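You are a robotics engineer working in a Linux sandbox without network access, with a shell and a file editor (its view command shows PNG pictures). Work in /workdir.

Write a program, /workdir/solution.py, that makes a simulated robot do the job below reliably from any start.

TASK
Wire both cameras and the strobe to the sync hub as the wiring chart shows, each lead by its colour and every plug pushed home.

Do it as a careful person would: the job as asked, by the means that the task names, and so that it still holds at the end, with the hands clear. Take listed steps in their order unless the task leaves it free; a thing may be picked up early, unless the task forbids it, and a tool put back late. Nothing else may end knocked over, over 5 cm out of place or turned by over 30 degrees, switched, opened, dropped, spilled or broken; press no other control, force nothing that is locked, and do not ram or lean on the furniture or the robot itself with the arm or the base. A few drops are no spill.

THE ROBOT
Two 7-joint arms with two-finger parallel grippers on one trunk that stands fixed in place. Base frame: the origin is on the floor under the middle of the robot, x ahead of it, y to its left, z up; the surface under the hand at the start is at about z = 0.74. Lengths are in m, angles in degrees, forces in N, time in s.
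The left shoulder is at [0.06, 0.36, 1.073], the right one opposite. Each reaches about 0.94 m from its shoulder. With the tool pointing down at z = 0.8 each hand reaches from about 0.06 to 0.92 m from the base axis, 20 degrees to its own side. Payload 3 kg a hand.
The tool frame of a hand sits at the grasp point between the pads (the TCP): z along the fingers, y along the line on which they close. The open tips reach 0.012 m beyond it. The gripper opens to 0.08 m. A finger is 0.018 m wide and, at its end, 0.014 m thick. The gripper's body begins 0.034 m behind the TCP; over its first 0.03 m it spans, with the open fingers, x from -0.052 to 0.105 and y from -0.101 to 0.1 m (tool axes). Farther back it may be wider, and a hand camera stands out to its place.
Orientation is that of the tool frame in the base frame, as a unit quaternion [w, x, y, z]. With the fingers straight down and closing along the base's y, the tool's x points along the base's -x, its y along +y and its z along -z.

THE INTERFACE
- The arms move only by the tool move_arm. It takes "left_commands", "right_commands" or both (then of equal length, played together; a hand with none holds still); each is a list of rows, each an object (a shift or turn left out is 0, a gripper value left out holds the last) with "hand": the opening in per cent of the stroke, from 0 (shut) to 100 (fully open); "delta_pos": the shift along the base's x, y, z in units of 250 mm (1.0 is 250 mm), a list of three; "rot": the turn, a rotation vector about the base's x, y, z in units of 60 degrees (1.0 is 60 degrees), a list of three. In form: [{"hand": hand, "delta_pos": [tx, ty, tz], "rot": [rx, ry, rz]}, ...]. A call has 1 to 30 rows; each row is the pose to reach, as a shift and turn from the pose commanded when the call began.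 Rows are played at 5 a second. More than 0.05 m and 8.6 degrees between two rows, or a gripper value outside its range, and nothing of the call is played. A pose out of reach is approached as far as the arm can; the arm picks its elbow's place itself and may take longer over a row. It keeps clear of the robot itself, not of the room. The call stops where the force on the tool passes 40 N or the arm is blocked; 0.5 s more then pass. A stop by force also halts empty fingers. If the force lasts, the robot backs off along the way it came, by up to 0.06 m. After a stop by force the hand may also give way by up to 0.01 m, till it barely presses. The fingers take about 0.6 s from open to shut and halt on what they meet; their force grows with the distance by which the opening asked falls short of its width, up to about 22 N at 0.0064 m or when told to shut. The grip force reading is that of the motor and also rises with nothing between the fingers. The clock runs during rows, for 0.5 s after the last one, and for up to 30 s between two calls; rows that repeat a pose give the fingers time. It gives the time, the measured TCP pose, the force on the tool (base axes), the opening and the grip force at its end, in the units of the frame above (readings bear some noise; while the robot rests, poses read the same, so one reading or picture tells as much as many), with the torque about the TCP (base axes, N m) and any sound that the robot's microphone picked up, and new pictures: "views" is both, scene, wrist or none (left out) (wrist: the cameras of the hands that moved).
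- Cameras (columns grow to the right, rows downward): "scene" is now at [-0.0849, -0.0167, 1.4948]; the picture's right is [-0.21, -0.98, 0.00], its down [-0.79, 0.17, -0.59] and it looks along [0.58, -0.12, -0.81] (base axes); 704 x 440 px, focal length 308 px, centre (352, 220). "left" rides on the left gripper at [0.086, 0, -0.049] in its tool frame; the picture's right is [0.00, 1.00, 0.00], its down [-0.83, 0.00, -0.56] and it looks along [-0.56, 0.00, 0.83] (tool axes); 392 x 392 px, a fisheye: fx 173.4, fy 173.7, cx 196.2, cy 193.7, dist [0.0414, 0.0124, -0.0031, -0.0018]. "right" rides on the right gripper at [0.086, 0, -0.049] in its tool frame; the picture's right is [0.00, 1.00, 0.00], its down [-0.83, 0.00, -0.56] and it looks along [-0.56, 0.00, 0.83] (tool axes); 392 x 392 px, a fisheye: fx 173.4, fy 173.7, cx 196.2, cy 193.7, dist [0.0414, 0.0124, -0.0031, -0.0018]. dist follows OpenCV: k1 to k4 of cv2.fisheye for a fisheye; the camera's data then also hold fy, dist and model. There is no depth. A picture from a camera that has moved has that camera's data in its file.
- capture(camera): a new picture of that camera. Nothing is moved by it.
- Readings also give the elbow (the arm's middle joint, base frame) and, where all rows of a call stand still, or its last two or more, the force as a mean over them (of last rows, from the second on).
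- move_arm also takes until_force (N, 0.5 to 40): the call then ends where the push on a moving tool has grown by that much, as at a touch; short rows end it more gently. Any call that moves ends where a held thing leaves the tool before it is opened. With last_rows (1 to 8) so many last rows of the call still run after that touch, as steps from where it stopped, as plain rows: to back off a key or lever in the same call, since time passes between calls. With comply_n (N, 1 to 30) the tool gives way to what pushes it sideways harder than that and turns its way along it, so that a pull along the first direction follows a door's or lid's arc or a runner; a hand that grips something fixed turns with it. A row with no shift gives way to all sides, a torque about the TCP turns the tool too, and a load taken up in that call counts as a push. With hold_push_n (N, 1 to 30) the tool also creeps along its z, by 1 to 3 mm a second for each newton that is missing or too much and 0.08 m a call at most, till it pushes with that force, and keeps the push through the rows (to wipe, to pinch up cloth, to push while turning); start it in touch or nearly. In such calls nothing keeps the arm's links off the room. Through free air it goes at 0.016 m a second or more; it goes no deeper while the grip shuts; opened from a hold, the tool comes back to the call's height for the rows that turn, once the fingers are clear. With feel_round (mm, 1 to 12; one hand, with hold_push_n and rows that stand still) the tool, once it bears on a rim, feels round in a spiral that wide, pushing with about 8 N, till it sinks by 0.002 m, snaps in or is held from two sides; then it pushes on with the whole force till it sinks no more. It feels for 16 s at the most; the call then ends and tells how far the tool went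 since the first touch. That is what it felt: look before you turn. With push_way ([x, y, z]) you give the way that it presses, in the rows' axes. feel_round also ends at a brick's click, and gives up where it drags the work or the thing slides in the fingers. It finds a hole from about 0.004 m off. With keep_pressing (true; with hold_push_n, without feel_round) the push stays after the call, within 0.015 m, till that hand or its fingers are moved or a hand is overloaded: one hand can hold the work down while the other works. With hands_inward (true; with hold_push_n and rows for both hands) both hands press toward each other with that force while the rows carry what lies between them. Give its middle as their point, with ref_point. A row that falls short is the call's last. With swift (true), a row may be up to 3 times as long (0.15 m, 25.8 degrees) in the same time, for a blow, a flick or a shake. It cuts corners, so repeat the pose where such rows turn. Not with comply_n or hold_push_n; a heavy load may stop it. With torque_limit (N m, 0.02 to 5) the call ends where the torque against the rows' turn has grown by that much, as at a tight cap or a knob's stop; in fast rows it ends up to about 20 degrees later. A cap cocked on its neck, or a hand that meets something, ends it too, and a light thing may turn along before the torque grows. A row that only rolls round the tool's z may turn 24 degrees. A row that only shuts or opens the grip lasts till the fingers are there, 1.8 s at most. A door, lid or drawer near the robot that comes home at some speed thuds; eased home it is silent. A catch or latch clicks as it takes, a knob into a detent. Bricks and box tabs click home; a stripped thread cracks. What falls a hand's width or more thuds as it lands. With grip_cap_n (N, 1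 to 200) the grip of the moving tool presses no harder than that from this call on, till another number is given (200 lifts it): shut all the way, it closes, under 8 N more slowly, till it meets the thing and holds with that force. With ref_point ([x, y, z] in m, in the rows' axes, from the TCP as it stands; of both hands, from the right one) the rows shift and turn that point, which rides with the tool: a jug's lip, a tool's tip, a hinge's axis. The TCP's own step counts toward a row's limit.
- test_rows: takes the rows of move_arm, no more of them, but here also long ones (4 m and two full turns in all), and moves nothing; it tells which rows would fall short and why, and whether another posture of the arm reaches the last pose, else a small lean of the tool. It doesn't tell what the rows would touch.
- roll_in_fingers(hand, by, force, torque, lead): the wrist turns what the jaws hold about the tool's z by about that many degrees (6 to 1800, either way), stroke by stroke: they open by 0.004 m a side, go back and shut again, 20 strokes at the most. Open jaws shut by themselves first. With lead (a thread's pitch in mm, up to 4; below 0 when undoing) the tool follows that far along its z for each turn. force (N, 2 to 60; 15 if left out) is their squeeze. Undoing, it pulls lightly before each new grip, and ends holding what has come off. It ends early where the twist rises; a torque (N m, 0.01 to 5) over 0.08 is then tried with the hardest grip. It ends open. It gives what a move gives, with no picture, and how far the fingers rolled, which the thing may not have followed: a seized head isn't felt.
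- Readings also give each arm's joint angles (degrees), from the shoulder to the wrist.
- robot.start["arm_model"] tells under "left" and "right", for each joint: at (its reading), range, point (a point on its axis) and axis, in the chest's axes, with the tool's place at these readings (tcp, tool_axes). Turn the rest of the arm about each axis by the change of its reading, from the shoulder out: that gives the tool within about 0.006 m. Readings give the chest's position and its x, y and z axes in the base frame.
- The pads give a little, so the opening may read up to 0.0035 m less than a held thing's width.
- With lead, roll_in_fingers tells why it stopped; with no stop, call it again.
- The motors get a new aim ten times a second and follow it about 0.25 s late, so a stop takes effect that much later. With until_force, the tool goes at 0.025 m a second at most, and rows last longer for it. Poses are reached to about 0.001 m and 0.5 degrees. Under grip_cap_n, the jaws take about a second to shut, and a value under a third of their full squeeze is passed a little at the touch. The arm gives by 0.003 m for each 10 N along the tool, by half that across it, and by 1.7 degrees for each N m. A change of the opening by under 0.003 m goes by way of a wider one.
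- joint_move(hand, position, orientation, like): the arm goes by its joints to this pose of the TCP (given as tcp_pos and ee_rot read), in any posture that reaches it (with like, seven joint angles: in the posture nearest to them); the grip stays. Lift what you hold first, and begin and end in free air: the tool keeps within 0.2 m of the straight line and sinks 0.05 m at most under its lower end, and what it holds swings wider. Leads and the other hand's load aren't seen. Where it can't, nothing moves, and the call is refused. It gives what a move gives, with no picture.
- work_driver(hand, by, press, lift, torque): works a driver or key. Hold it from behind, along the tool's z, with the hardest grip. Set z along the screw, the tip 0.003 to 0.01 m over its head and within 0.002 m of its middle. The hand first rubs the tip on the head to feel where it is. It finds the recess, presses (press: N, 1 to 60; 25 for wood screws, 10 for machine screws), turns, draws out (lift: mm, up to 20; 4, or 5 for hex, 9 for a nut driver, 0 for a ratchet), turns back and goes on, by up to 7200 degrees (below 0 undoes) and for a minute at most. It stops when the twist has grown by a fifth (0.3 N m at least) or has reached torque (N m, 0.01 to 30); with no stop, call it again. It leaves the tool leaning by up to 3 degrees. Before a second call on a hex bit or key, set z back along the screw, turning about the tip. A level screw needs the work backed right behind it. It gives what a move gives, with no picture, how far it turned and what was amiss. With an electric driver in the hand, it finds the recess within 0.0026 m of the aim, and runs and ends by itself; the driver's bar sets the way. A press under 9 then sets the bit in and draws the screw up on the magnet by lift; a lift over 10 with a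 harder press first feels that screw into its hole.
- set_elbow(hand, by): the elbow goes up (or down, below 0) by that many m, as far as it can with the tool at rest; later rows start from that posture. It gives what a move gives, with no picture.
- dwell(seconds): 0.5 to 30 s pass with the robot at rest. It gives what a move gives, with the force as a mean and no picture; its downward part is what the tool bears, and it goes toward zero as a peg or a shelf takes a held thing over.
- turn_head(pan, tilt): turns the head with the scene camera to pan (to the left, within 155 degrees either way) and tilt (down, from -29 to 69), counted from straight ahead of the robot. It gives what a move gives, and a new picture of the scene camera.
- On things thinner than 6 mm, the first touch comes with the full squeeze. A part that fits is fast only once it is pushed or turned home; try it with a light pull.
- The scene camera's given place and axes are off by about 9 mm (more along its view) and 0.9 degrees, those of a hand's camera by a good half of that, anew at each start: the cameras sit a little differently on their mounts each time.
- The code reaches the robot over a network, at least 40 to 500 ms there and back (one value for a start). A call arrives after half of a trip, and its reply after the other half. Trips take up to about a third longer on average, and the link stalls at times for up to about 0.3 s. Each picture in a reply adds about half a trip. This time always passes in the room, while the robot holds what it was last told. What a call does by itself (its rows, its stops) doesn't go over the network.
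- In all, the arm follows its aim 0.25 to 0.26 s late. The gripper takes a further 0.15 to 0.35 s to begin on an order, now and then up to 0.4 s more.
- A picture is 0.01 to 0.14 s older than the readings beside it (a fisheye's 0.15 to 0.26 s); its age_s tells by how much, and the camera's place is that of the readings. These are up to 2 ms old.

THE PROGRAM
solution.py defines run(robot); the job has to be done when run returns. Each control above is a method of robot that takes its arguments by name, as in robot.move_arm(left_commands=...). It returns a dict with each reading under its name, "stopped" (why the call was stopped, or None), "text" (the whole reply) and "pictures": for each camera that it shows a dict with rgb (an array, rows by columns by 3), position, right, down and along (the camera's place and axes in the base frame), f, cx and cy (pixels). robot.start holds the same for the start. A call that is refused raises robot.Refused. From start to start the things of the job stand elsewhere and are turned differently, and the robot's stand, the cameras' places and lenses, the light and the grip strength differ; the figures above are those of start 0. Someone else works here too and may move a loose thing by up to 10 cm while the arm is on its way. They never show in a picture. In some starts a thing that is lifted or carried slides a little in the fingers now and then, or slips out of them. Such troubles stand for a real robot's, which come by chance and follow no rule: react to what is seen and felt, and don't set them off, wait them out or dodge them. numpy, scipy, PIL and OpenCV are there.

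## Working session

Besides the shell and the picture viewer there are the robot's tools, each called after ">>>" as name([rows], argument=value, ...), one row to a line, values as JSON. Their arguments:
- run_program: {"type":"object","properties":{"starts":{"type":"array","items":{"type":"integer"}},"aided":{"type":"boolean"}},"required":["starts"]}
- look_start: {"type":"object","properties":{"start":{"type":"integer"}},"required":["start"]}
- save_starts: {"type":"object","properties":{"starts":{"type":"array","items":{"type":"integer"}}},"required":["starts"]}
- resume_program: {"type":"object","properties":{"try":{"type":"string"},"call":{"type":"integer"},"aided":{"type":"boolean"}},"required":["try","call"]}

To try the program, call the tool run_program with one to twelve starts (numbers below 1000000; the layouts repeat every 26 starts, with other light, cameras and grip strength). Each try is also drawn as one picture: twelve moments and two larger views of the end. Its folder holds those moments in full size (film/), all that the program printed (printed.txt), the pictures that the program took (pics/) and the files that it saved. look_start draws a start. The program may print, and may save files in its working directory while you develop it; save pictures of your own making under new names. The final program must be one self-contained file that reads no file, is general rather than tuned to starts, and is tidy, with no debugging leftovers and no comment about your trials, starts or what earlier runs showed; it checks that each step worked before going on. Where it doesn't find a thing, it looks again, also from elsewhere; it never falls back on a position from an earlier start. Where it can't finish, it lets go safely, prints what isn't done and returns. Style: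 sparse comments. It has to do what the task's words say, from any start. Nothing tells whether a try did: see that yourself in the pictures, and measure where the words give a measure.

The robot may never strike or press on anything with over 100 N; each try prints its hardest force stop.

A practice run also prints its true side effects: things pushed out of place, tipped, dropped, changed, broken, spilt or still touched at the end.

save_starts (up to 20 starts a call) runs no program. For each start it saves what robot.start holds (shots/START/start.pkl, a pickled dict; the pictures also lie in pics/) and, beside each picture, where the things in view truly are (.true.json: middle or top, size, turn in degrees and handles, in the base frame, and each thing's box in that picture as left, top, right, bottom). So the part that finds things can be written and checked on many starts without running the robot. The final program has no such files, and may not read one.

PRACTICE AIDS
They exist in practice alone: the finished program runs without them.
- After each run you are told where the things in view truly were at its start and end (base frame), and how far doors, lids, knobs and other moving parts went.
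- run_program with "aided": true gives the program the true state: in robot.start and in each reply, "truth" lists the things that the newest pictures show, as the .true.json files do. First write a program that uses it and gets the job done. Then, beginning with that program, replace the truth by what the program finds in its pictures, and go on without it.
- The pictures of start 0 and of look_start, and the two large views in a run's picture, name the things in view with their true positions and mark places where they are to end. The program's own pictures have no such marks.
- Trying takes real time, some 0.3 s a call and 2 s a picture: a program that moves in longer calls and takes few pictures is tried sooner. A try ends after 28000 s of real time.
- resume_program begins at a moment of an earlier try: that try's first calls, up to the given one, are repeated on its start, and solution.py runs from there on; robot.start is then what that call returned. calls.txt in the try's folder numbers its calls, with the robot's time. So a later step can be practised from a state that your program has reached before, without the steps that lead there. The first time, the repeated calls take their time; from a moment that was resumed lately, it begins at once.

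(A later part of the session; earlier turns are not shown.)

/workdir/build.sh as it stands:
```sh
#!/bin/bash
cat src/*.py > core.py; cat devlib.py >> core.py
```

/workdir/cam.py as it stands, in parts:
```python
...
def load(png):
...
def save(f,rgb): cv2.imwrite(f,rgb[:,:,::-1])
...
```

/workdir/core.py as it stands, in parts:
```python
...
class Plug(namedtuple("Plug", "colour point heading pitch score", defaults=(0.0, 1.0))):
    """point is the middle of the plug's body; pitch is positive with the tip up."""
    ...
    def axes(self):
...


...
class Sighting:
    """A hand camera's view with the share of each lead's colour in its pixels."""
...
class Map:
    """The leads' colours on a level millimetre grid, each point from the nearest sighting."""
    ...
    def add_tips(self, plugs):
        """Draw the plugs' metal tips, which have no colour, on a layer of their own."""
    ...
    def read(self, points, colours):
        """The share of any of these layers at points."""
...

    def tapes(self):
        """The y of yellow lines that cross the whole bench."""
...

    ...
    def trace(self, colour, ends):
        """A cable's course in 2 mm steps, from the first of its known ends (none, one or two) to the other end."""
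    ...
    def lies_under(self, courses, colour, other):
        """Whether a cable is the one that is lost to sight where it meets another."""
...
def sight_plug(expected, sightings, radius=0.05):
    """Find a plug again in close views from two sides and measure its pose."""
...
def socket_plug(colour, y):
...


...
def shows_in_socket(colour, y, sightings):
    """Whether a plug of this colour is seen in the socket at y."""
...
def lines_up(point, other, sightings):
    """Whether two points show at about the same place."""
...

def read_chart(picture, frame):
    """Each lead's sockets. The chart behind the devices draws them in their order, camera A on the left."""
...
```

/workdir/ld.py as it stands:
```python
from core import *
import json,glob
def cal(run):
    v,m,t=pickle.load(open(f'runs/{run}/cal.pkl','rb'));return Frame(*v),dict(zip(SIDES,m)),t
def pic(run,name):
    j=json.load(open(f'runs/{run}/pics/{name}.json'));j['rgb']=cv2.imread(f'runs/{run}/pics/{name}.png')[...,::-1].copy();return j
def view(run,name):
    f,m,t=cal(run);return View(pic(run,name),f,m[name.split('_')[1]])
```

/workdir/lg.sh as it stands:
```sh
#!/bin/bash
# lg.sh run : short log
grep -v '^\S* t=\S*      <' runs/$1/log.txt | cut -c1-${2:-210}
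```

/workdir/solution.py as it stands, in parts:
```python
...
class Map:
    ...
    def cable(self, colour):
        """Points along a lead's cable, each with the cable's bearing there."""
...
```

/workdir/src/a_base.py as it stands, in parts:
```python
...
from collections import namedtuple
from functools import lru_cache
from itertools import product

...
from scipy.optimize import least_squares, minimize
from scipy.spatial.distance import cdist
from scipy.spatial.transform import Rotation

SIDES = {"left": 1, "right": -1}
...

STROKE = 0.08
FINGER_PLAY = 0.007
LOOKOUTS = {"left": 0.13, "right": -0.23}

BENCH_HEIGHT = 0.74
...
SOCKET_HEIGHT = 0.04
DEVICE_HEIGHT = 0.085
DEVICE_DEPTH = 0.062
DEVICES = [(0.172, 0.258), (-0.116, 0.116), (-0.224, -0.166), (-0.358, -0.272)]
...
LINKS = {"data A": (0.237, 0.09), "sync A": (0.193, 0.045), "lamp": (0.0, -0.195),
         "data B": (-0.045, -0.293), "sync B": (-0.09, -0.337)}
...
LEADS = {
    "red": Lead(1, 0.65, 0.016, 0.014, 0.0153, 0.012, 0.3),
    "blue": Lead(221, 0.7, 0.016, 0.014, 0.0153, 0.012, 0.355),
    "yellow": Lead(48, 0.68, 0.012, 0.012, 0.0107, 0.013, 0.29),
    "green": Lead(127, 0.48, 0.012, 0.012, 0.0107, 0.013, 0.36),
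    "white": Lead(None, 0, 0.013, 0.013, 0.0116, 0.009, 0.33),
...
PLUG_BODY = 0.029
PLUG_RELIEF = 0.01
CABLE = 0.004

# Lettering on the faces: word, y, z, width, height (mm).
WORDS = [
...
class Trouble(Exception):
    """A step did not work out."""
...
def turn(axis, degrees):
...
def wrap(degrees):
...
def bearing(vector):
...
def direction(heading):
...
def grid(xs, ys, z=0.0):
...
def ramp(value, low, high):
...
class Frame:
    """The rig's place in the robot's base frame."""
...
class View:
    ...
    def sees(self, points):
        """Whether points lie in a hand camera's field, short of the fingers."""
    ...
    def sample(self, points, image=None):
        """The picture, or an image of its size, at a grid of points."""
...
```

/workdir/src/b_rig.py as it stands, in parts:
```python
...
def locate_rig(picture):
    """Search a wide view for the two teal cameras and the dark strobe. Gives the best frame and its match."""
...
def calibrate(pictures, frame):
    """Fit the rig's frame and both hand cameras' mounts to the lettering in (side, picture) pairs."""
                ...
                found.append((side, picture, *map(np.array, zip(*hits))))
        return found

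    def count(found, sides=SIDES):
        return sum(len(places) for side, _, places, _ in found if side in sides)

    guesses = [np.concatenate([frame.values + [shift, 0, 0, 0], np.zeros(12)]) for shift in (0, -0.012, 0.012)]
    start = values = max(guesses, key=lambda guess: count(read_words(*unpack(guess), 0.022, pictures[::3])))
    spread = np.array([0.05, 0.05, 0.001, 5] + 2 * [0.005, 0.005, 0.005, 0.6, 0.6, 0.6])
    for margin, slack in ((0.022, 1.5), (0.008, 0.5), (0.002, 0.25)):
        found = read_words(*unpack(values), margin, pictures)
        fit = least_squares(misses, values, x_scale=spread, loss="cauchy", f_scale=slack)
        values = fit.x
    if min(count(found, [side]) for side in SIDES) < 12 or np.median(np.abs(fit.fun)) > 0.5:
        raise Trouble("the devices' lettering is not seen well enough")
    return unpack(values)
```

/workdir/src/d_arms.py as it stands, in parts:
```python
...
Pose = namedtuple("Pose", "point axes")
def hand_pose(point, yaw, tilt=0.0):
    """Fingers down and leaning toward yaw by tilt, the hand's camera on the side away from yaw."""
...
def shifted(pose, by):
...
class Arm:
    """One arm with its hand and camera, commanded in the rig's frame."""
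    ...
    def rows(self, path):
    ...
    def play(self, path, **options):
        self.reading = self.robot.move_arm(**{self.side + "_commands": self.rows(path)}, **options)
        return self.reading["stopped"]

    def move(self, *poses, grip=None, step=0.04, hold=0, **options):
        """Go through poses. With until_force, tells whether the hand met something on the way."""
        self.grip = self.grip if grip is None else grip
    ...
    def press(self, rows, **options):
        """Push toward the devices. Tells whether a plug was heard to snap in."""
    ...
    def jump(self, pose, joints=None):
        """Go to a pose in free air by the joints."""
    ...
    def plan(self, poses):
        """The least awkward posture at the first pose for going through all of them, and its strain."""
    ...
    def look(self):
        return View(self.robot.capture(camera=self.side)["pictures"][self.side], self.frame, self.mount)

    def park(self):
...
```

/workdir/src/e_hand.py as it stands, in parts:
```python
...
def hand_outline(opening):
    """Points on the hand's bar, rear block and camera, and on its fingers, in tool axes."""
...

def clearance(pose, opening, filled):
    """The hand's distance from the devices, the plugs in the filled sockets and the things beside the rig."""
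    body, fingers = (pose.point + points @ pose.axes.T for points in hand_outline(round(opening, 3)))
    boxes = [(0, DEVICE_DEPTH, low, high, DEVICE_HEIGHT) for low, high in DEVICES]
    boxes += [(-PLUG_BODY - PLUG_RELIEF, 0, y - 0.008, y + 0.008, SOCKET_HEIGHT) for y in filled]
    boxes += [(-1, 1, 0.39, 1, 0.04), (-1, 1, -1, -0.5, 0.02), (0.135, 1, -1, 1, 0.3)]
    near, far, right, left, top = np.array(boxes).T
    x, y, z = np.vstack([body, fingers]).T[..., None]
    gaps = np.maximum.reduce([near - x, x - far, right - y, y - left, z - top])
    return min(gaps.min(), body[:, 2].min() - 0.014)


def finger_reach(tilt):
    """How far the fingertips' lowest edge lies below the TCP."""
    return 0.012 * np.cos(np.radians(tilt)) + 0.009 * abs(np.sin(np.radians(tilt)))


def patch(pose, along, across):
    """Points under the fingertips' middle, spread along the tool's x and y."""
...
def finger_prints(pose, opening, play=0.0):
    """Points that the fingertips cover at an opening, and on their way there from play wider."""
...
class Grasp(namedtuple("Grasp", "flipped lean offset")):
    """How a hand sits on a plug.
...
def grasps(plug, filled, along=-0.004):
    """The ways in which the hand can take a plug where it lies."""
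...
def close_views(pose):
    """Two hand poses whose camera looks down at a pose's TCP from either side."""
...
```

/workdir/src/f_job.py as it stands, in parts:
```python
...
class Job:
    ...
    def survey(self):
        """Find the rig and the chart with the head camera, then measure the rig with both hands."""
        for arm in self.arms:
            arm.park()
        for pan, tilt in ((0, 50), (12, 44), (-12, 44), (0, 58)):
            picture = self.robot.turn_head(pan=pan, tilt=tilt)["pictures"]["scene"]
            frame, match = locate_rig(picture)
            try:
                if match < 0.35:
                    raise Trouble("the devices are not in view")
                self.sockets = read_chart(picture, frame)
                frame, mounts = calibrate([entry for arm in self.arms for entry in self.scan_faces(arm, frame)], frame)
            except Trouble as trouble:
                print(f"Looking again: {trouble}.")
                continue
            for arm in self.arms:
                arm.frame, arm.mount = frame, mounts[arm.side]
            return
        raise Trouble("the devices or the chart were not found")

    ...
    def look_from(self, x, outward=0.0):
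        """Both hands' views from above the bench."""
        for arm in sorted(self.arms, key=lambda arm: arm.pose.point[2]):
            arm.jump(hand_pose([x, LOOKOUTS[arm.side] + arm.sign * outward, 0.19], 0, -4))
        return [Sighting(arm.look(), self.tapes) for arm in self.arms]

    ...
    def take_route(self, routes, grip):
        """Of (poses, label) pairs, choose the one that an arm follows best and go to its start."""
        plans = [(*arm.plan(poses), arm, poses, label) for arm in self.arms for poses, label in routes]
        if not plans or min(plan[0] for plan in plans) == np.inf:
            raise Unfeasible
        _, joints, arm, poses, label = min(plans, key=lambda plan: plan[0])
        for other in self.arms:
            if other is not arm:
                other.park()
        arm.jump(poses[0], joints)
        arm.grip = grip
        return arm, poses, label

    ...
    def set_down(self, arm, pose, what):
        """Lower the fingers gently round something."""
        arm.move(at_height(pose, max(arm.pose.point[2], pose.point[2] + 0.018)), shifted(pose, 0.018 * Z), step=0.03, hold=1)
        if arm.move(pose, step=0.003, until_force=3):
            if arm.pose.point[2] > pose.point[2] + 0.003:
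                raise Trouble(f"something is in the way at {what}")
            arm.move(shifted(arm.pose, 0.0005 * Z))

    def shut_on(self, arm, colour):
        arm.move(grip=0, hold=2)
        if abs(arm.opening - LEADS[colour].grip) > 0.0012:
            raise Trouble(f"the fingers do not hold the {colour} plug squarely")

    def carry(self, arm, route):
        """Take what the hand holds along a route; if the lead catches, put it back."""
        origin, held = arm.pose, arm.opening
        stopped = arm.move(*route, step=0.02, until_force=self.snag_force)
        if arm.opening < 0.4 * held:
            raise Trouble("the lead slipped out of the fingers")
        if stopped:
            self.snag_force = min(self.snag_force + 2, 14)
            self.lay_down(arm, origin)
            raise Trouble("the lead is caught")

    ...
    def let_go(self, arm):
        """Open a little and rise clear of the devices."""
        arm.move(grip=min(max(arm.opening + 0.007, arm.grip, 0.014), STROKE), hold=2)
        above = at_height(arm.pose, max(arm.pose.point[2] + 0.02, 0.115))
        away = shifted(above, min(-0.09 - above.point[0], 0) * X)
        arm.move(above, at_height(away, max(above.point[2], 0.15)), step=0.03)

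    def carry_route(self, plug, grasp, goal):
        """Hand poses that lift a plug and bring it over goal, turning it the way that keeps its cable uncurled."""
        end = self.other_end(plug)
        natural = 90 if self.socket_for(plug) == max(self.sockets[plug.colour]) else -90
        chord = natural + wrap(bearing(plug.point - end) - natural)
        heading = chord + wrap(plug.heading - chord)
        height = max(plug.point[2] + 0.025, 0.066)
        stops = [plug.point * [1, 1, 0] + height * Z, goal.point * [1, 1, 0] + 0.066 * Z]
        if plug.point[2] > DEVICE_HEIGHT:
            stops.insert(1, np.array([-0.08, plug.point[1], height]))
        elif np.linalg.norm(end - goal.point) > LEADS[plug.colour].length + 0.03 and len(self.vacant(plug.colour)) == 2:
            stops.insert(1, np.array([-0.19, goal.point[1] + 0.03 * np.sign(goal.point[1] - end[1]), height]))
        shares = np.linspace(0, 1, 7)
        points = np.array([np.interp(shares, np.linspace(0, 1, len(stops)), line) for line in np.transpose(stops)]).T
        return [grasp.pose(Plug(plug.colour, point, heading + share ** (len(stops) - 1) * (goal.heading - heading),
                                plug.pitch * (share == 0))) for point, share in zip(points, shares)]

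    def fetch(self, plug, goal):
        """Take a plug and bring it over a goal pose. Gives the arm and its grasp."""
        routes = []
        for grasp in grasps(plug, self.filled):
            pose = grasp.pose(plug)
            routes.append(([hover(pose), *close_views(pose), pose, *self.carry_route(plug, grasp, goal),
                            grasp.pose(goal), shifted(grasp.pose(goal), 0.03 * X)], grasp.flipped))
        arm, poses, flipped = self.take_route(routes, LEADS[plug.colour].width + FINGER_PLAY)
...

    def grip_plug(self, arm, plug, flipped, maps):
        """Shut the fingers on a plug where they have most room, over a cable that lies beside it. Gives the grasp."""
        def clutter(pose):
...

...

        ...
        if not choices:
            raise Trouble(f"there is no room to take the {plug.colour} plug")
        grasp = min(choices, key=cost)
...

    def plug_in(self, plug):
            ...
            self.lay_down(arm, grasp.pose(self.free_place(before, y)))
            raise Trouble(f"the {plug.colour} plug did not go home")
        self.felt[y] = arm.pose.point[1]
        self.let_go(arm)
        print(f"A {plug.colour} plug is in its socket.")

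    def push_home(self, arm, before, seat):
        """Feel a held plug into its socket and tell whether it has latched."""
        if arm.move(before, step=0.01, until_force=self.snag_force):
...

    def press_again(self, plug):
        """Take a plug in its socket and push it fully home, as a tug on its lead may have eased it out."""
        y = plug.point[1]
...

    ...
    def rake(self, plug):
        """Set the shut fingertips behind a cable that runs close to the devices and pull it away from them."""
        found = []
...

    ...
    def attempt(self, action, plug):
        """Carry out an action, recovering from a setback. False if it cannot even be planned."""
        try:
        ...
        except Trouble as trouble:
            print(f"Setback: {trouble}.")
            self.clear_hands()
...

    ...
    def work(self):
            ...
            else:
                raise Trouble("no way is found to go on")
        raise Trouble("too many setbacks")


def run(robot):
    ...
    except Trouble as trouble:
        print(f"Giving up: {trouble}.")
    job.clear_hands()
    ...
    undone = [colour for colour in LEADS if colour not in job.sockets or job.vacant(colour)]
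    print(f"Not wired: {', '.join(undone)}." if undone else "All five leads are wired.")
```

```bash
cd /workdir && git mv 2>/dev/null; cp src/f_job.py old_f_job.py.bak && rm src/f_job.py && cat > src/f_layout.py <<'E'


# The leads' layout

SPAN = np.arange(-0.5, 0.39, 0.005)


def obstacles(colour):
    return [layer for layer in (*LEADS, "tips") if layer != colour]


def arc_lengths(course):
    return np.concatenate([[0], np.linalg.norm(np.diff(course, axis=0), axis=1).cumsum()])


def intrusion(points, keep_out):
    """How deep points lie in a zone before the devices, given as its depth along SPAN."""
    return np.maximum(np.interp(points[..., 1], SPAN, keep_out) + points[..., 0], 0) * (
        np.interp(points[..., 1], SPAN, keep_out) > 0)


def distances(points, others):
    """From each point to the nearest of the others, seen from above."""
    others = np.vstack([np.reshape(others, (-1, 3)), [9, 9, 9]])
    return KDTree(others[:, :2]).query(points[..., :2])[0]


class Layout:
    """Which sockets are filled, where the other plugs lie and how the cables run."""

    def __init__(self, sockets, frame, sightings):
        self.sockets, self.frame = sockets, frame
        self.bench = Map(sightings, height=CABLE / 2)
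        self.filled = set()
        self.loose = {colour: [] for colour in LEADS}
        self.courses = {}

    def find_plugs(self, sightings, maps, visited):
        """Add the plugs that show on the maps or in the sockets visited so far. Tells whether all are found."""
        for colour, known in self.loose.items():
            self.filled |= {y for y in self.sockets[colour] if y in visited and shows_in_socket(colour, y, sightings)}
            for layers in maps:
                if len(known) < len(self.vacant(colour)):
                    places = [plug.point for plug in known + self.seated(colour)]
                    known += [plug for plug in layers.plugs(colour)
                              if not any(lines_up(plug.point, place, sightings) for place in places)]
            del known[len(self.vacant(colour)):]
        return len(self.filled) + len(self.loose_plugs()) == 2 * len(LEADS)

    def trace_cables(self):
        self.bench.add_tips(self.loose_plugs())
        self.courses = {colour: self.bench.trace(colour, self.ends(colour)) for colour in LEADS}

    def vacant(self, colour):
        return [y for y in self.sockets[colour] if y not in self.filled]

    def seated(self, colour):
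        return [socket_plug(colour, y) for y in self.sockets[colour] if y in self.filled]

    def loose_plugs(self, but=None):
        return [plug for colour, plugs in self.loose.items() if colour != but for plug in plugs]

    def untouched(self):
        return [colour for colour in LEADS if not self.seated(colour)]

    def anchors(self, colour):
        return [plug.point - 0.025 * X for plug in self.seated(colour)]

    def ends(self, colour):
        return self.anchors(colour) + [plug.point for plug in self.loose[colour]]

    def other_end(self, plug):
        """Where the cable ends that starts at this plug, as far as known."""
        ends = [end for end in self.ends(plug.colour) if np.linalg.norm(end - plug.point) > 0.03]
        return ends[0] if ends else plug.point - LEADS[plug.colour].length * direction(plug.heading)

    def socket_for(self, plug):
        """The lead's left end goes to its left socket, so that the cable makes a plain loop."""
        vacant = self.vacant(plug.colour)
        return max(vacant) if plug.point[1] > self.other_end(plug)[1] else min(vacant)

    def burden(self, colour):
        """How many loose leads lie across this one."""
        return sum(self.bench.lies_under(self.courses, colour, other) for other in self.untouched() if other != colour)

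    def crowding(self, plug):
        """How much of other leads lies on a plug or where the fingers go."""
        across = np.arange(-0.026, 0.0261, 0.002)
        points = plug.point + grid(np.arange(-0.016, 0.0091, 0.002), across) @ plug.axes.T
        cover = np.average(self.bench.read(points, obstacles(plug.colour)).mean(axis=0), weights=0.04 - np.abs(across))
        fingers = plug.point + grid([-0.012, -0.004, 0.004], [-0.022, -0.012, 0.012, 0.022]) @ plug.axes.T
        neighbours = [other.point + along * direction(other.heading)
                      for other in self.loose_plugs(but=plug.colour) for along in (-0.012, 0, 0.012, 0.022)]
        return cover + 0.2 * ramp(distances(fingers, neighbours).min(), 0.012, 0.008)

    def keep_out(self, coming=None):
        """The zone that the finished loops take up, with that of a lead to come.

        A loose lead in it would get hooked round the loop on the way to its own sockets.
        """
        depth = np.zeros_like(SPAN)
        for colour, course in self.courses.items():
            if len(course) and not self.vacant(colour):
                beside = np.abs(SPAN[:, None] - course[:, 1]) < 0.015
                depth = np.maximum(depth, (beside * (0.008 - course[:, 0])).max(axis=1))
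        if coming:
            left, right = self.sockets[coming]
            across = (SPAN - (left + right) / 2) / ((left - right) / 2 + 0.03)
            depth = np.maximum(depth, LOOP_DEPTH * np.sqrt(np.maximum(1 - across ** 4, 0)))
        return depth

    def intruding_part(self, colour, keep_out):
        """The middle of the stretch of a cable that lies in a zone, or None."""
        course = self.courses[colour]
        depths = intrusion(course, keep_out)
        if depths.max(initial=0) < 0.006:
            return None
        stretches, _ = ndimage.label(depths > 0)
        weights = depths * (stretches == stretches[depths.argmax()])
        return course[round(np.average(np.arange(len(course)), weights=weights))]

    def cramped(self, points):
        """Above 0 where a hand would be too close under its own shoulder and the other cannot reach."""
        x, y, _ = np.moveaxis(self.frame.origin + points @ self.frame.axes.T, -1, 0)
        return ramp(np.hypot(x - SHOULDER[0], np.abs(y) - SHOULDER[1]), 0.35, 0.3) * ramp(np.abs(y), 0.18, 0.25)

    def place_cost(self, colour, points):
        """How poor a place each point is for a plug that is still to be taken."""
        x, y = points[..., 0], points[..., 1]
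        cables = np.vstack([course for other, course in self.courses.items() if other != colour])
        plugs = [plug.point for plug in self.loose_plugs(but=colour)]
        cost = ramp(distances(points, cables), 0.035, 0.01) + ramp(distances(points, plugs), 0.05, 0.03)
        cost += 2 * ramp(x, -0.135, -0.06) + 4 * ramp(x, -0.25, -0.29) + 4 * ramp(np.abs(y + 0.05), 0.37, 0.43)
        for anchor in self.anchors(colour):
            cost += 5 * ramp(np.linalg.norm(points - anchor, axis=-1) - LEADS[colour].length, -0.05, -0.01)
        return cost + 2 * self.cramped(points)

    def free_place(self, plug, y):
        """The plug at a good place on the open bench near y."""
        places = grid(np.arange(-0.25, -0.134, 0.005), y + np.arange(-0.06, 0.061, 0.015)).reshape(-1, 3)
        cost = self.place_cost(plug.colour, places) + 10 * np.abs(places[:, 1] - y) + 3 * np.abs(places[:, 0] + 0.16)
        cost += 30 * intrusion(places, self.keep_out())
        return plug._replace(point=places[cost.argmin()] + LEADS[plug.colour].height / 2 * Z, pitch=0.0)

    def holds(self, colour, spot):
        """Places on a cable's bare, resting part, as (index in its course, way along it from a spot, bearing)."""
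        course = self.courses[colour]
        if len(course) < 20:
            return []
        arc = arc_lengths(course)
        ways = np.abs(arc - arc[np.linalg.norm(course - spot, axis=1).argmin()])
        bare = (distances(course, self.ends(colour)) > 0.036) & (distances(course, self.anchors(colour)) > 0.11)
        bare &= (self.bench.read(course, [colour]) > 0.3) & (ways < 0.25)
        return [(i, ways[i], bearing(course[i + 4] - course[i - 4])) for i in range(4, len(course) - 4, 4) if bare[i]]

    def moves(self, colour, index, along, keep_out):
        """Where a cable held at one point could be laid, as (point, turn), the tidiest outcome first."""
        course = self.courses[colour]
        arc, held = arc_lengths(course), course[index]
        samples = np.linspace(0, len(course) - 1, 40).astype(int)
        follow, course = ramp(np.abs(arc - arc[index]), 0.3, 0.06)[samples, None], course[samples]
        targets = grid(np.arange(-0.27, -0.12, 0.01), held[1] + np.arange(-0.06, 0.061, 0.02), held[2]).reshape(-1, 3)
        cables = np.vstack([other for name, other in self.courses.items() if name != colour])
        plugs = [plug.point for plug in self.loose_plugs(but=colour)]
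        found = []
        for spin in (0, wrap(2 * (90 - along)) / 2):
            moved = course + follow * (targets[:, None] + (course - held) @ turn(Z, spin).T - course)
            cost = self.place_cost(colour, moved[:, len(self.anchors(colour)) - 2 if 0 else [0, -1][len(self.anchors(colour)):]]).sum(axis=1)
            cost += (follow[:, 0] * 60 * intrusion(moved, keep_out + 0.015 * (keep_out > 0))).max(axis=1)
            cost += ramp(distances(moved, plugs).min(axis=1), 0.03, 0.01)
            cost += 2 * ramp(distances(moved, cables), 0.015, 0.005).mean(axis=1)
            cost += 3 * ramp(moved[..., 0].min(axis=1), -0.26, -0.29) + 2 * self.cramped(targets)
            cost += 3 * np.abs(targets - held) @ [1, 3, 0]
            for anchor in self.anchors(colour):
                cost += 50 * ramp(np.linalg.norm(targets - anchor, axis=1) / arc[index], 0.9, 1.2)
            found += [(value, target, spin) for value, target in zip(cost, targets)]
        return [move[1:] for move in sorted(found, key=lambda move: move[0])]
E
python - <<'E'
import re
p='/workdir/src/f_layout.py';s=open(p).read()
s=s.replace("""            cost = self.place_cost(colour, moved[:, len(self.anchors(colour)) - 2 if 0 else [0, -1][len(self.anchors(colour)):]]).sum(axis=1)
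""","""            cost = self.place_cost(colour, moved[:, [-1] if self.anchors(colour) else [0, -1]]).sum(axis=1)
""")
s=s.replace("""    return np.maximum(np.interp(points[..., 1], SPAN, keep_out) + points[..., 0], 0) * (
        np.interp(points[..., 1], SPAN, keep_out) > 0)
""","""    depth = np.interp(points[..., 1], SPAN, keep_out)
    return np.clip(depth + points[..., 0], 0, depth)
""")
open(p,'w').write(s)
p='/workdir/src/a_base.py';s=open(p).read()
s=s.replace("from scipy.spatial.distance import cdist\n","from scipy.spatial import KDTree\nfrom scipy.spatial.distance import cdist\n")
s=s.replace("FINGER_PLAY = 0.007\n","FINGER_PLAY = 0.007\nSHOULDER = (0.06, 0.36)\n")
s=s.replace("CABLE = 0.004\n","CABLE = 0.004\nLOOP_DEPTH = 0.17\n")
open(p,'w').write(s)
p='/workdir/src/b_rig.py';s=open(p).read()
s=s.replace("spread = np.array([0.05, 0.05, 0.001, 5]","spread = np.array([0.05, 0.05, 0.0003, 5]")
open(p,'w').write(s)
p='/workdir/src/e_hand.py';s=open(p).read()
old=s[s.index("def clearance("):s.index("def finger_reach")]
new='''def clearance(pose, opening, filled):
    """The hand's distance from the devices, the plugs in the filled sockets and the things beside the rig."""
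    def gap(points, boxes):
        near, far, right, left, top = np.array(boxes).T
        x, y, z = points.T[..., None]
        return np.maximum.reduce([near - x, x - far, right - y, y - left, z - top]).min()

    body, fingers = (pose.point + points @ pose.axes.T for points in hand_outline(round(opening, 3)))
    boxes = [(0, DEVICE_DEPTH, low, high, DEVICE_HEIGHT) for low, high in DEVICES]
    boxes += [(-PLUG_BODY - PLUG_RELIEF, 0, y - 0.008, y + 0.008, SOCKET_HEIGHT) for y in filled]
    boxes += [(-1, 1, 0.39, 1, 0.04), (-1, 1, -1, -0.5, 0.02), (0.135, 1, -1, 1, 0.3)]
    row = (0, DEVICE_DEPTH, DEVICES[-1][0] - 0.005, DEVICES[0][1] + 0.005, DEVICE_HEIGHT)
    return min(gap(fingers, boxes), gap(body, [*boxes, row]), body[:, 2].min() - 0.014)


'''
s=s.replace(old,new)
s+='''

def tip_pose(point, yaw, tilt):
    """The hand with its fingertips' middle over a point and their lowest edge on the bench."""
    pose = hand_pose(point * [1, 1, 0], yaw, tilt)
    return shifted(pose, -0.012 * pose.axes[:, 2] * [1, 1, 0] + finger_reach(tilt) * Z)


def at_height(pose, z):
    return Pose(np.array([*pose.point[:2], z]), pose.axes)


def hover(pose):
    """A pose above the open bench from which to go to another."""
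    return hand_pose([min(pose.point[0], -0.11), pose.point[1], 0.16], bearing(-pose.axes[:, 0]))
'''
open(p,'w').write(s)
p='/workdir/src/d_arms.py';s=open(p).read()
s=s.replace('''        self.reading = self.robot.move_arm(**{self.side + "_commands": self.rows(path)}, **options)
        return''','''        try:
            self.reading = self.robot.move_arm(**{self.side + "_commands": self.rows(path)}, **options)
        except self.robot.Refused as refusal:
            raise Trouble(f"the {self.side} arm cannot move so: {refusal}") from None
        return''')
open(p,'w').write(s)
E
cat > src/g_job.py <<'E'


# The job

class Job:
    def __init__(self, robot):
        self.robot = robot
        self.arms = [Arm(robot, side) for side in SIDES]
        self.sockets = None
        self.tapes = None
        self.layout = None
        self.felt = {}
        self.pressed = set()
        self.attempts = []
        self.setbacks = dict.fromkeys(LEADS, 0)
        self.snag_force = 6

    # Looking

    def survey(self):
        """Find the rig and the chart with the head camera, then measure the rig with both hands."""
        for arm in self.arms:
            arm.park()
        for pan, tilt in ((0, 50), (12, 44), (-12, 44), (0, 58)):
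            picture = self.robot.turn_head(pan=pan, tilt=tilt)["pictures"]["scene"]
            frame, match = locate_rig(picture)
            try:
                if match < 0.35:
                    raise Trouble("the devices are not in view")
                self.sockets = read_chart(picture, frame)
                frame, mounts = calibrate([entry for arm in self.arms for entry in self.scan_faces(arm, frame)], frame)
            except Trouble as trouble:
                print(f"Looking again: {trouble}.")
                continue
            for arm in self.arms:
                arm.frame, arm.mount = frame, mounts[arm.side]
            return
        raise Trouble("the devices or the chart were not found")

    def scan_faces(self, arm, frame):
        arm.frame = frame
        views = [(-0.055, 0.03, 0, 8), (-0.07, 0, 45, 5), (-0.055, -0.12, 0, 8), (-0.07, -0.03, -45, 5),
                 (-0.1, -0.06, -85, 0)]
        arm.jump(hand_pose([-0.11, LOOKOUTS[arm.side], 0.19], 0))
        pictures = []
        for x, outward, yaw, tilt in views:
            arm.move(hand_pose([x, LOOKOUTS[arm.side] + arm.sign * outward, 0.12], arm.sign * yaw, tilt), hold=2)
            pictures.append((arm.side, arm.look().picture))
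        arm.move(shifted(arm.pose, 0.05 * Z))
        arm.park()
        return pictures

    def look_from(self, x, outward=0.0):
        """Both hands' views from above the bench."""
        for arm in sorted(self.arms, key=lambda arm: arm.pose.point[2]):
            arm.jump(hand_pose([x, LOOKOUTS[arm.side] + arm.sign * outward, 0.19], 0, -4))
        views = [arm.look() for arm in self.arms]
        if self.tapes is None:
            self.tapes = Map([Sighting(view) for view in views], height=0).tapes()
        return [Sighting(view, self.tapes) for view in views]

    def take_stock(self):
        sightings = self.look_from(-0.125)
        layout = Layout(self.sockets, self.arms[0].frame, sightings)
        if not layout.find_plugs(sightings, [Map(sightings)], self.felt):
            sightings = self.look_from(-0.04, -0.02)
            maps = [Map(sightings, high=(DEVICE_DEPTH, 0.39), height=floor + 0.007) for floor in (0, DEVICE_HEIGHT)]
            layout.find_plugs(sightings, maps, self.felt)
        layout.trace_cables()
        self.layout = layout

    # Choosing

    def tried(self, what, point, radius=0.04):
        return sum(name == what and np.linalg.norm(point - place) < radius for name, place in self.attempts)

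    def order(self):
        """The unfinished leads: a started one first, then those on top and with the fewest others in their way."""
        def cost(colour):
            if layout.seated(colour):
                return self.setbacks[colour] - 5
            keep_out = layout.keep_out(colour)
            in_way = sum(layout.intruding_part(other, keep_out) is not None
                         for other in layout.untouched() if other != colour)
            depth = -np.median(np.append(layout.courses[colour][:, 0], -0.3))
            return self.setbacks[colour] + 4 * layout.burden(colour) + in_way + 10 * depth

        layout = self.layout
        return sorted(filter(layout.vacant, LEADS), key=cost)

    def steps(self, colour):
        """What could be done next to get a lead wired, as (action, plug or spot, ...), the most promising first."""
        layout, loops = self.layout, self.layout.keep_out()
        ranked = [(-2, self.move_closer, plug) for plug in layout.loose_plugs() if plug.point[2] > DEVICE_HEIGHT]
        for other in layout.untouched():
            keep_out = loops if other == colour else layout.keep_out(colour)
            spot = layout.intruding_part(other, keep_out)
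            if spot is not None:
                ranked.append((0.3 * layout.burden(other) + 3 * spot[0], self.draw_out, Plug(other, spot, 0), keep_out))
        for plug in layout.loose[colour]:
            if not grasps(plug, layout.filled):
                ranked.append((1 + plug.point[0], self.draw_out, plug, loops))
                continue
            socket = socket_plug(colour, layout.socket_for(plug)).point
            drag = max(0, np.linalg.norm(layout.other_end(plug) - socket) - LEADS[colour].length)
            cost = 4.2 + 25 * layout.crowding(plug) + 5 * drag
            ranked += [(cost, self.plug_in, plug), (cost + 3.5, self.move_closer, plug), (9, self.draw_out, plug, loops)]
        if len(layout.loose[colour]) < len(layout.vacant(colour)) and len(layout.courses[colour]):
            ranked.append((3, self.draw_out, Plug(colour, layout.courses[colour][-1], 0), loops))
        ranked.sort(key=lambda step: step[0] + 3 * self.tried((step[1], step[2].colour), step[2].point, 0.025))
        return [step[1:] for step in ranked]

    def take_route(self, routes, grip):
        """Of (poses, label) pairs, choose the one that an arm follows best and go to its start."""
        plans = [(*arm.plan(poses), arm, poses, label) for arm in self.arms for poses, label in routes]
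        if not plans or min(plan[0] for plan in plans) == np.inf:
            raise Unfeasible
        _, joints, arm, poses, label = min(plans, key=lambda plan: plan[0])
        for other in self.arms:
            if other is not arm:
                other.park()
        arm.jump(poses[0], joints)
        arm.grip = grip
        return arm, poses, label

    # Handling

    def set_down(self, arm, pose, what):
        """Lower the fingers gently round something."""
        above = shifted(pose, 0.018 * Z)
        arm.move(at_height(pose, max(arm.pose.point[2], above.point[2])), above, step=0.03, hold=1)
        descent = [shifted(pose, height * Z) for height in np.linspace(0.004, 0, 6)]
        if arm.move(*descent, step=0.0025, until_force=3):
            if arm.pose.point[2] > pose.point[2] + 0.003:
                raise Trouble(f"something is in the way at {what}")
            arm.move(shifted(arm.pose, 0.0005 * Z))

    def shut_on(self, arm, colour):
        arm.move(grip=0, hold=2)
        if abs(arm.opening - LEADS[colour].grip) > 0.0012:
            raise Trouble(f"the fingers do not hold the {colour} plug squarely")

    def carry(self, arm, route):
        """Take what the hand holds along a route; if the lead catches, put it back."""
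        origin, held = arm.pose, arm.opening
        stopped = arm.move(*route, step=0.02, until_force=self.snag_force)
        if arm.opening < 0.4 * held:
            raise Trouble("the lead slipped out of the fingers")
        if stopped:
            self.snag_force = min(self.snag_force + 2, 12)
            self.lay_down(arm, origin)
            raise Trouble("the lead is caught")

    def lay_down(self, arm, pose):
        height = max(arm.pose.point[2], pose.point[2] + 0.03)
        arm.move(at_height(arm.pose, height), at_height(pose, height), step=0.02, until_force=15)
        descent = [at_height(arm.pose, pose.point[2] + height) for height in (0.006, 0.004, 0.003, 0.002, 0.001)]
        arm.move(*descent, step=0.004, until_force=3)
        self.let_go(arm)

    def let_go(self, arm):
        """Open a little and rise clear of the devices."""
        arm.move(grip=min(max(arm.opening + 0.007, arm.grip, 0.014), STROKE), hold=2)
        above = at_height(arm.pose, max(arm.pose.point[2] + 0.02, 0.115))
        away = shifted(above, min(-0.09 - above.point[0], 0) * X)
        arm.move(above, at_height(away, max(above.point[2], 0.15)), step=0.03)

    def carry_route(self, plug, grasp, goal):
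        """Hand poses that lift a plug and bring it over goal, turning it the way that keeps its cable uncurled."""
        natural = 90 if self.layout.socket_for(plug) == max(self.sockets[plug.colour]) else -90
        chord = natural + wrap(bearing(plug.point - self.layout.other_end(plug)) - natural)
        heading = chord + wrap(plug.heading - chord)
        height = max(plug.point[2] + 0.025, 0.066)
        stops = [plug.point * [1, 1, 0] + height * Z, goal.point * [1, 1, 0] + 0.066 * Z]
        if plug.point[2] > DEVICE_HEIGHT:
            stops.insert(1, np.array([-0.11, plug.point[1], height]))
        shares = np.linspace(0, 1, 7)
        points = np.array([np.interp(shares, np.linspace(0, 1, len(stops)), line) for line in np.transpose(stops)]).T
        return [grasp.pose(Plug(plug.colour, point, heading + share * (goal.heading - heading), plug.pitch * (share == 0)))
                for point, share in zip(points, shares)]

    def fetch(self, plug, goal):
        """Take a plug and bring it over a goal pose. Gives the arm and its grasp."""
        routes = []
        for grasp in grasps(plug, self.layout.filled):
            pose = grasp.pose(plug)
            routes.append(([hover(pose), *close_views(pose), pose, *self.carry_route(plug, grasp, goal),
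                            grasp.pose(goal), shifted(grasp.pose(goal), 0.03 * X)], grasp.flipped))
        arm, poses, flipped = self.take_route(routes, LEADS[plug.colour].width + FINGER_PLAY)
        sightings = []
        for pose in poses[1:3]:
            arm.move(pose, hold=2)
            sightings.append(Sighting(arm.look(), self.tapes))
        plug = sight_plug(plug, sightings)
        maps = [Map([sighting], plug.point - 0.05, plug.point + 0.05, plug.point[2] - 0.003) for sighting in sightings]
        for nearby in maps:
            nearby.add_tips(self.layout.loose_plugs(but=plug.colour))
        grasp = self.grip_plug(arm, plug, flipped, maps)
        self.carry(arm, self.carry_route(plug, grasp, goal))
        return arm, grasp

    def grip_plug(self, arm, plug, flipped, maps):
        """Shut the fingers on a plug where they have most room, over a cable that lies beside it. Gives the grasp."""
        def clutter(pose):
            prints = finger_prints(pose, LEADS[plug.colour].width, FINGER_PLAY)
            return np.array([nearby.read(prints, obstacles(plug.colour)) for nearby in maps])

        def cost(grasp):
            pose = grasp.pose(plug)
            return clutter(pose).mean() + 5 * abs(grasp.offset[0] + 0.004) + 0.1 * self.tried("grip", pose.point, 0.003)

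        choices = [grasp for along in (-0.004, -0.01, 0.0) for grasp in grasps(plug, self.layout.filled, along)
                   if grasp.flipped == flipped]
        if not choices:
            raise Trouble(f"there is no room to take the {plug.colour} plug")
        grasp = min(choices, key=cost)
        pose = grasp.pose(plug)
        self.attempts.append(("grip", pose.point))
        if np.percentile(clutter(pose), 93, axis=1).max() > 0.5:
            pose = shifted(pose, 0.0022 * Z)
        self.set_down(arm, pose, f"the {plug.colour} plug")
        self.shut_on(arm, plug.colour)
        return grasp._replace(offset=(arm.pose.point - plug.point) @ plug.axes * [1, 0, 1])

    def plug_in(self, plug):
        y = self.layout.socket_for(plug)
        seated = socket_plug(plug.colour, y)
        before = seated._replace(point=seated.point - (LEADS[plug.colour].tip + 0.012) * X)
        arm, grasp = self.fetch(plug, before)
        self.felt.setdefault(y, y)
        if not self.push_home(arm, grasp.pose(before), grasp.pose(seated)):
            arm.move(shifted(grasp.pose(before), -0.01 * X), step=0.005, until_force=15)
            self.lay_down(arm, grasp.pose(self.layout.free_place(before, y)))
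            raise Trouble(f"the {plug.colour} plug did not go home")
        self.felt[y], self.snag_force = arm.pose.point[1], 6
        self.let_go(arm)
        print(f"A {plug.colour} plug is in its socket.")

    def push_home(self, arm, before, seat):
        """Feel a held plug into its socket and tell whether it has latched."""
        if arm.move(before, step=0.01, until_force=self.snag_force):
            return False
        arm.move(shifted(seat, 0.003 * X), step=0.003, until_force=6)
        snapped = arm.heard_snap
        for width in (4, 7):
            if arm.press(4, feel_round=width) or snapped:
                return True
        if abs(arm.pose.point[0] - seat.point[0]) > 0.004:
            return False
        return arm.move(shifted(arm.pose, -0.003 * X), step=0.0003, until_force=5)

    def press_again(self, plug):
        """Take a plug in its socket and push it fully home, as a tug on its lead may have eased it out."""
        y = plug.point[1]
        plug = socket_plug(plug.colour, self.felt[y])
        poses = [Grasp(flipped, 8, np.array([-0.009, 0, 0.008])).pose(plug) for flipped in (False, True)]
        routes = [([hover(pose), at_height(pose, 0.13), pose, shifted(pose, 0.01 * X)], pose) for pose in poses]
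        arm, _, pose = self.take_route(routes, LEADS[plug.colour].width + FINGER_PLAY + 0.003)
        self.set_down(arm, pose, f"the {plug.colour} plug")
        self.shut_on(arm, plug.colour)
        arm.press(8)
        if arm.pose.point[0] - pose.point[0] < 0.002:
            self.pressed.add(y)
        self.let_go(arm)

    def move_closer(self, plug):
        """Lay a plug down on the open bench nearer to its socket, where another grasp or arm can take it."""
        y = self.layout.socket_for(plug)
        turned = plug._replace(heading=60.0 if y == max(self.sockets[plug.colour]) else -60.0)
        for share in (1, 0.6, 0.3):
            goal = self.layout.free_place(turned, plug.point[1] + share * (y - plug.point[1]))
            try:
                arm, grasp = self.fetch(plug, goal)
            except Unfeasible:
                continue
            self.lay_down(arm, grasp.pose(goal))
            return
        raise Unfeasible

    def pinches(self, spot):
        """Ways to get a cable between the fingertips near a spot, however aslant, the best first."""
        layout, found = self.layout, []
        for (index, way, along), flip in product(layout.holds(spot.colour, spot.point), (0, 180)):
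            choices = []
            for skew, tilt in product(range(-60, 61, 10), (0, 14)):
                opening = (0.011 + 0.018 * abs(np.sin(np.radians(skew)))) / np.cos(np.radians(skew)) + 0.003
                pose = tip_pose(layout.courses[spot.colour][index], along + skew + flip, tilt)
                if clearance(pose, opening, layout.filled) > 0.004:
                    span = np.linspace(-1, 1, 31) * (opening / 2 + 0.016)
                    under = layout.bench.read(patch(pose, np.linspace(-0.012, 0.012, 7), span), obstacles(spot.colour))
                    blocked = layout.bench.read(finger_prints(pose, opening + 0.002), [spot.colour])
                    cost = way + 0.0006 * (abs(skew) + tilt) + 2 * under.mean() + 2 * blocked.mean()
                    cost += 0.06 * self.tried("pinch", pose.point, 0.02) + 0.1 * layout.cramped(pose.point)
                    choices.append(Pinch(cost, pose, opening, skew, index, along))
            found += sorted(choices, key=lambda pinch: pinch.cost)[:1]
        return sorted(found, key=lambda pinch: pinch.cost)

    def draw_out(self, spot, keep_out):
        """Bring a part of a lead onto the open bench, outside a zone, by its cable."""
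        pinches = self.pinches(spot)
        if not pinches or pinches[0].cost > 0.2:
            with suppress(Unfeasible):
                return self.rake(spot)
        for _, pose, opening, skew, index, along in pinches[:10]:
            held = self.layout.courses[spot.colour][index]
            for target, spin in self.layout.moves(spot.colour, index, along, keep_out)[:16:5]:
                down = Pose(pose.point + target - held + 0.003 * Z, turn(Z, spin - skew) @ pose.axes)
                way = [shifted(pose, 0.04 * Z), Pose(down.point + 0.04 * Z, pose.axes), shifted(down, 0.04 * Z)]
                if clearance(down, opening, self.layout.filled) < 0.004:
                    continue
                try:
                    arm, _, _ = self.take_route([([hover(pose), at_height(pose, 0.16), pose, *way, down], None)], opening)
                except Unfeasible:
                    continue
                self.attempts.append(("pinch", pose.point))
                self.set_down(arm, pose, f"the {spot.colour} cable")
                arm.move(grip=0, hold=3)
                if not 0.001 < arm.opening < CABLE + 0.003:
                    raise Trouble(f"the fingers did not catch the {spot.colour} cable")
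                self.carry(arm, way)
                return self.lay_down(arm, down)
        raise Unfeasible

    def rake(self, spot):
        """Set the shut fingertips behind a cable that runs close to the devices and pull it away from them."""
        layout, found = self.layout, []
        for (index, way, _), behind in product(layout.holds(spot.colour, spot.point), (0.011, 0.013, 0.015, 0.018)):
            pose = tip_pose(layout.courses[spot.colour][index] + behind * X, 0, 16)
            if pose.point[0] > -0.1 and clearance(pose, 0, layout.filled) > 0.002:
                under = layout.bench.read(finger_prints(pose, 0), obstacles(spot.colour))
                found.append((way - 30 * behind + under.mean() + 0.1 * self.tried("rake", pose.point, 0.02), pose))
        for _, pose in sorted(found, key=lambda entry: entry[0])[:10]:
            pull = (-0.13 - pose.point[0]) * X
            try:
                arm, _, _ = self.take_route([([hover(pose), at_height(pose, 0.16), pose, shifted(pose, pull)], None)], 0)
            except Unfeasible:
                continue
            self.attempts.append(("rake", pose.point))
            self.set_down(arm, pose, f"the {spot.colour} cable")
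            arm.move(shifted(at_height(arm.pose, arm.pose.point[2] + 0.0005), pull), step=0.01, until_force=self.snag_force)
            arm.move(shifted(arm.pose, 0.004 * X + 0.004 * Z))
            return self.let_go(arm)
        raise Unfeasible

    # The whole

    def attempt(self, action, plug, *details):
        """Carry out an action, recovering from a setback. False if it cannot even be planned."""
        try:
            action(plug, *details)
        except Unfeasible:
            return False
        except Trouble as trouble:
            print(f"Setback: {trouble}.")
            self.setbacks[plug.colour] += 1
            self.clear_hands()
        self.attempts.append(((action, plug.colour), plug.point))
        return True

    def clear_hands(self):
        for arm, _ in product(self.arms, range(3)):
            if arm.pose.point[2] < 0.14:
                with suppress(Trouble):
                    self.let_go(arm)

    def work(self):
        self.survey()
        for _ in range(STEP_LIMIT):
            self.take_stock()
            if len(self.layout.filled & self.pressed) == 10:
                return
            if len(self.layout.filled) == 10:
                for plug in sorted(sum(map(self.layout.seated, LEADS), []), key=lambda plug: plug.point[1]):
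                    if plug.point[1] not in self.pressed:
                        self.attempt(self.press_again, plug)
            elif any(self.attempt(*step) for colour in self.order() for step in self.steps(colour)):
                self.pressed.clear()
            else:
                raise Trouble("no way is found to go on")
        raise Trouble("too many setbacks")


def run(robot):
    job = Job(robot)
    try:
        job.work()
    except Trouble as trouble:
        print(f"Giving up: {trouble}.")
    job.clear_hands()
    for arm in job.arms:
        with suppress(Trouble):
            arm.park()
    undone = [colour for colour in LEADS if job.layout is None or job.layout.vacant(colour)]
    print(f"Not wired: {', '.join(undone)}." if undone else "All five leads are wired.")
E
python - <<'E'
p='/workdir/src/a_base.py';s=open(p).read()
s=s.replace("from functools import lru_cache\n","from contextlib import suppress\nfrom functools import lru_cache\n")
s=s.replace("STROKE = 0.08\n","STEP_LIMIT = 70\nSTROKE = 0.08\n")
open(p,'w').write(s)
p='/workdir/src/e_hand.py';s=open(p).read()
s=s.replace('''def tip_pose(''','''Pinch = namedtuple("Pinch", "cost pose opening skew index along")


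def tip_pose(''')
open(p,'w').write(s)
E
./build.sh; python -c "import core"; ./lg.sh 016_start23 120 | grep STOCK | tail -4; ls runs/016_start23/pics | tail -8
```

```text
[236 t=666] STOCK home [-0.337, -0.293, -0.195, -0.09, 0.0, 0.045, 0.09, 0.193, 0.237] 1.6s pic 280_right
[250 t=696] STOCK home [-0.337, -0.293, -0.195, -0.09, 0.0, 0.045, 0.09, 0.193, 0.237] 1.5s pic 295_right
[270 t=750] STOCK home [-0.337, -0.293, -0.195, -0.09, -0.045, 0.0, 0.045, 0.09, 0.193, 0.237] 1.3s pic 316_right
[348 t=954] STOCK home [-0.337, -0.293, -0.195, -0.09, -0.045, 0.0, 0.045, 0.09, 0.193, 0.237] 1.2s pic 399_right
316_right.json
316_right.png
398_left.json
398_left.png
399_right.json
399_right.png
402_scene.json
402_scene.png
```

```bash
cd /workdir && cat >> devlib.py <<'E'
def rgbmap(S,M):
    d=[np.where(s.view.sees(M.points),np.linalg.norm(M.points-s.view.position,axis=2),9) for s in S]
    ims=[s.view.sample(M.points) for s in S];return np.where((d[0]<d[1])[...,None],*ims)
def px(p): return (int(round((.3595-p[1])*1000)),int(round((.0195-p[0])*1000)))
def drawstock(S,L):
    im=rgbmap(S,L.bench)[40:360,30:860].clip(0,255).astype(np.uint8)[::-1,::-1].copy()
    for c in L.courses:
        for p in L.courses[c][::8]: cv2.circle(im,px(p),1,(255,0,255),-1)
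    for p in L.loose_plugs(): cv2.circle(im,px(p.point),3,(0,0,0),-1)
    return im
def drawzone(im,depth):
    cv2.polylines(im,[np.int32([px((-d,y)) for d,y in zip(depth,SPAN)])],False,(0,255,255),1)
def label(im,t,row=0): cv2.putText(im,t,(5,312-18*row),0,.55,(255,255,255),3);cv2.putText(im,t,(5,312-18*row),0,.55,(0,0,0),1)
E
./build.sh; cat > t16.py <<'E'
from ld import *
import cam,sys,time
class R:
    Refused=Exception
    start=pickle.load(open('shots/16/start.pkl','rb'))
SOCK={'white':LINKS['lamp'],'red':LINKS['data A'],'blue':LINKS['data B'],'yellow':LINKS['sync A'],'green':LINKS['sync B']}
def mkjob(S,f,felt=True):
    j=Job(R);j.sockets=SOCK
    for a in j.arms: a.frame=f
    j.felt={y:y for v in LINKS.values() for y in v} if felt else {}
    L=Layout(SOCK,f,S);L.find_plugs(S,[Map(S)],j.felt);L.trace_cables();j.layout=L
    return j
def job(run,names):
    f,m,t=cal(run);S=[Sighting(view(run,n),t) for n in names];return mkjob(S,f),S
def show(j,S,name):
    L=j.layout;im=drawstock(S,L);t=time.time();o=j.order()
    if not o:
        for c in LEADS: drawzone(im,Layout.keep_out(type('x',(),dict(courses={}))(),c))
        return im
    st=j.steps(o[0]);drawzone(im,L.keep_out(o[0]));s=st[0]
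    txt=f"{name} {''.join(c[0] for c in o)} "+' '.join(f'{x[0].__name__[:4]}:{x[1].colour[0]}' for x in st[:5])
    cv2.circle(im,px(s[1].point),7,(255,255,255),1)
    if s[0].__name__=='draw_out':
        P=j.pinches(s[1])
        if P:
            p=P[0];tg,spin=L.moves(s[1].colour,p.index,p.along,s[2])[0]
            cv2.arrowedLine(im,px(L.courses[s[1].colour][p.index]),px(tg),(0,0,0),2);txt+=f' c{p.cost:.2f} sk{p.skew} sp{spin:.0f}'
    label(im,txt);print(txt,round(time.time()-t,1));return im
def sheet(ims):
    if len(ims)%2: ims.append(0*ims[0])
    cam.save('v/a.png',np.vstack([np.hstack(ims[i:i+2]) for i in range(0,len(ims),2)]))
if __name__=='__main__':
    cases=pickle.load(open('cases.pkl','rb'));ims=[]
    for k,S in cases[:8]:
        ims.append(show(mkjob(S,Frame(.63,.03,.74,0),False),S,k[-7:]))
    ims.append(show(*job('016_start23',['398_left','399_right']),'end'))
    ims.append(show(*job('016_start23',['279_left','280_right']),'end'))
    sheet(ims)
E
python t16.py
```

```text
start27 ywrbg draw:w draw:y plug:y move:y draw:y c0.00 sk0 sp-11 2.8
start28 ygwrb draw:w draw:b draw:y draw:y c0.00 sk0 sp0 3.4
start13 yrgbw draw:w draw:y plug:y draw:y move:y c0.00 sk0 sp0 3.0
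start16 ywgbr draw:b draw:y draw:y c0.00 sk0 sp-15 1.3
start17 bywrg draw:y draw:b plug:b move:b draw:b 0.8
start24 ybrwg draw:b draw:w draw:y draw:y c0.05 sk-30 sp0 1.3
_start5 ywbgr draw:w draw:y plug:y move:y draw:y 0.9
_start7 brgyw draw:g draw:y draw:w draw:b plug:b c0.00 sk0 sp0 4.3Traceback (most recent call last):
  File "/workdir/t16.py", line 36, in <module>
    ims.append(show(*job('016_start23',['398_left','399_right']),'end'))
               ~~~~^^^^^^^^^^^^^^^^^^^^^^^^^^^^^^^^^^^^^^^^^^^^^^^^^^^^
  File "/workdir/t16.py", line 18, in show
    for c in LEADS: drawzone(im,Layout.keep_out(type('x',(),dict(courses={}))(),c))
                                ~~~~~~~~~~~~~~~^^^^^^^^^^^^^^^^^^^^^^^^^^^^^^^^^^^
  File "/workdir/core.py", line 958, in keep_out
    left, right = self.sockets[coming]
                  ^^^^^^^^^^^^
AttributeError: 'x' object has no attribute 'sockets'
```

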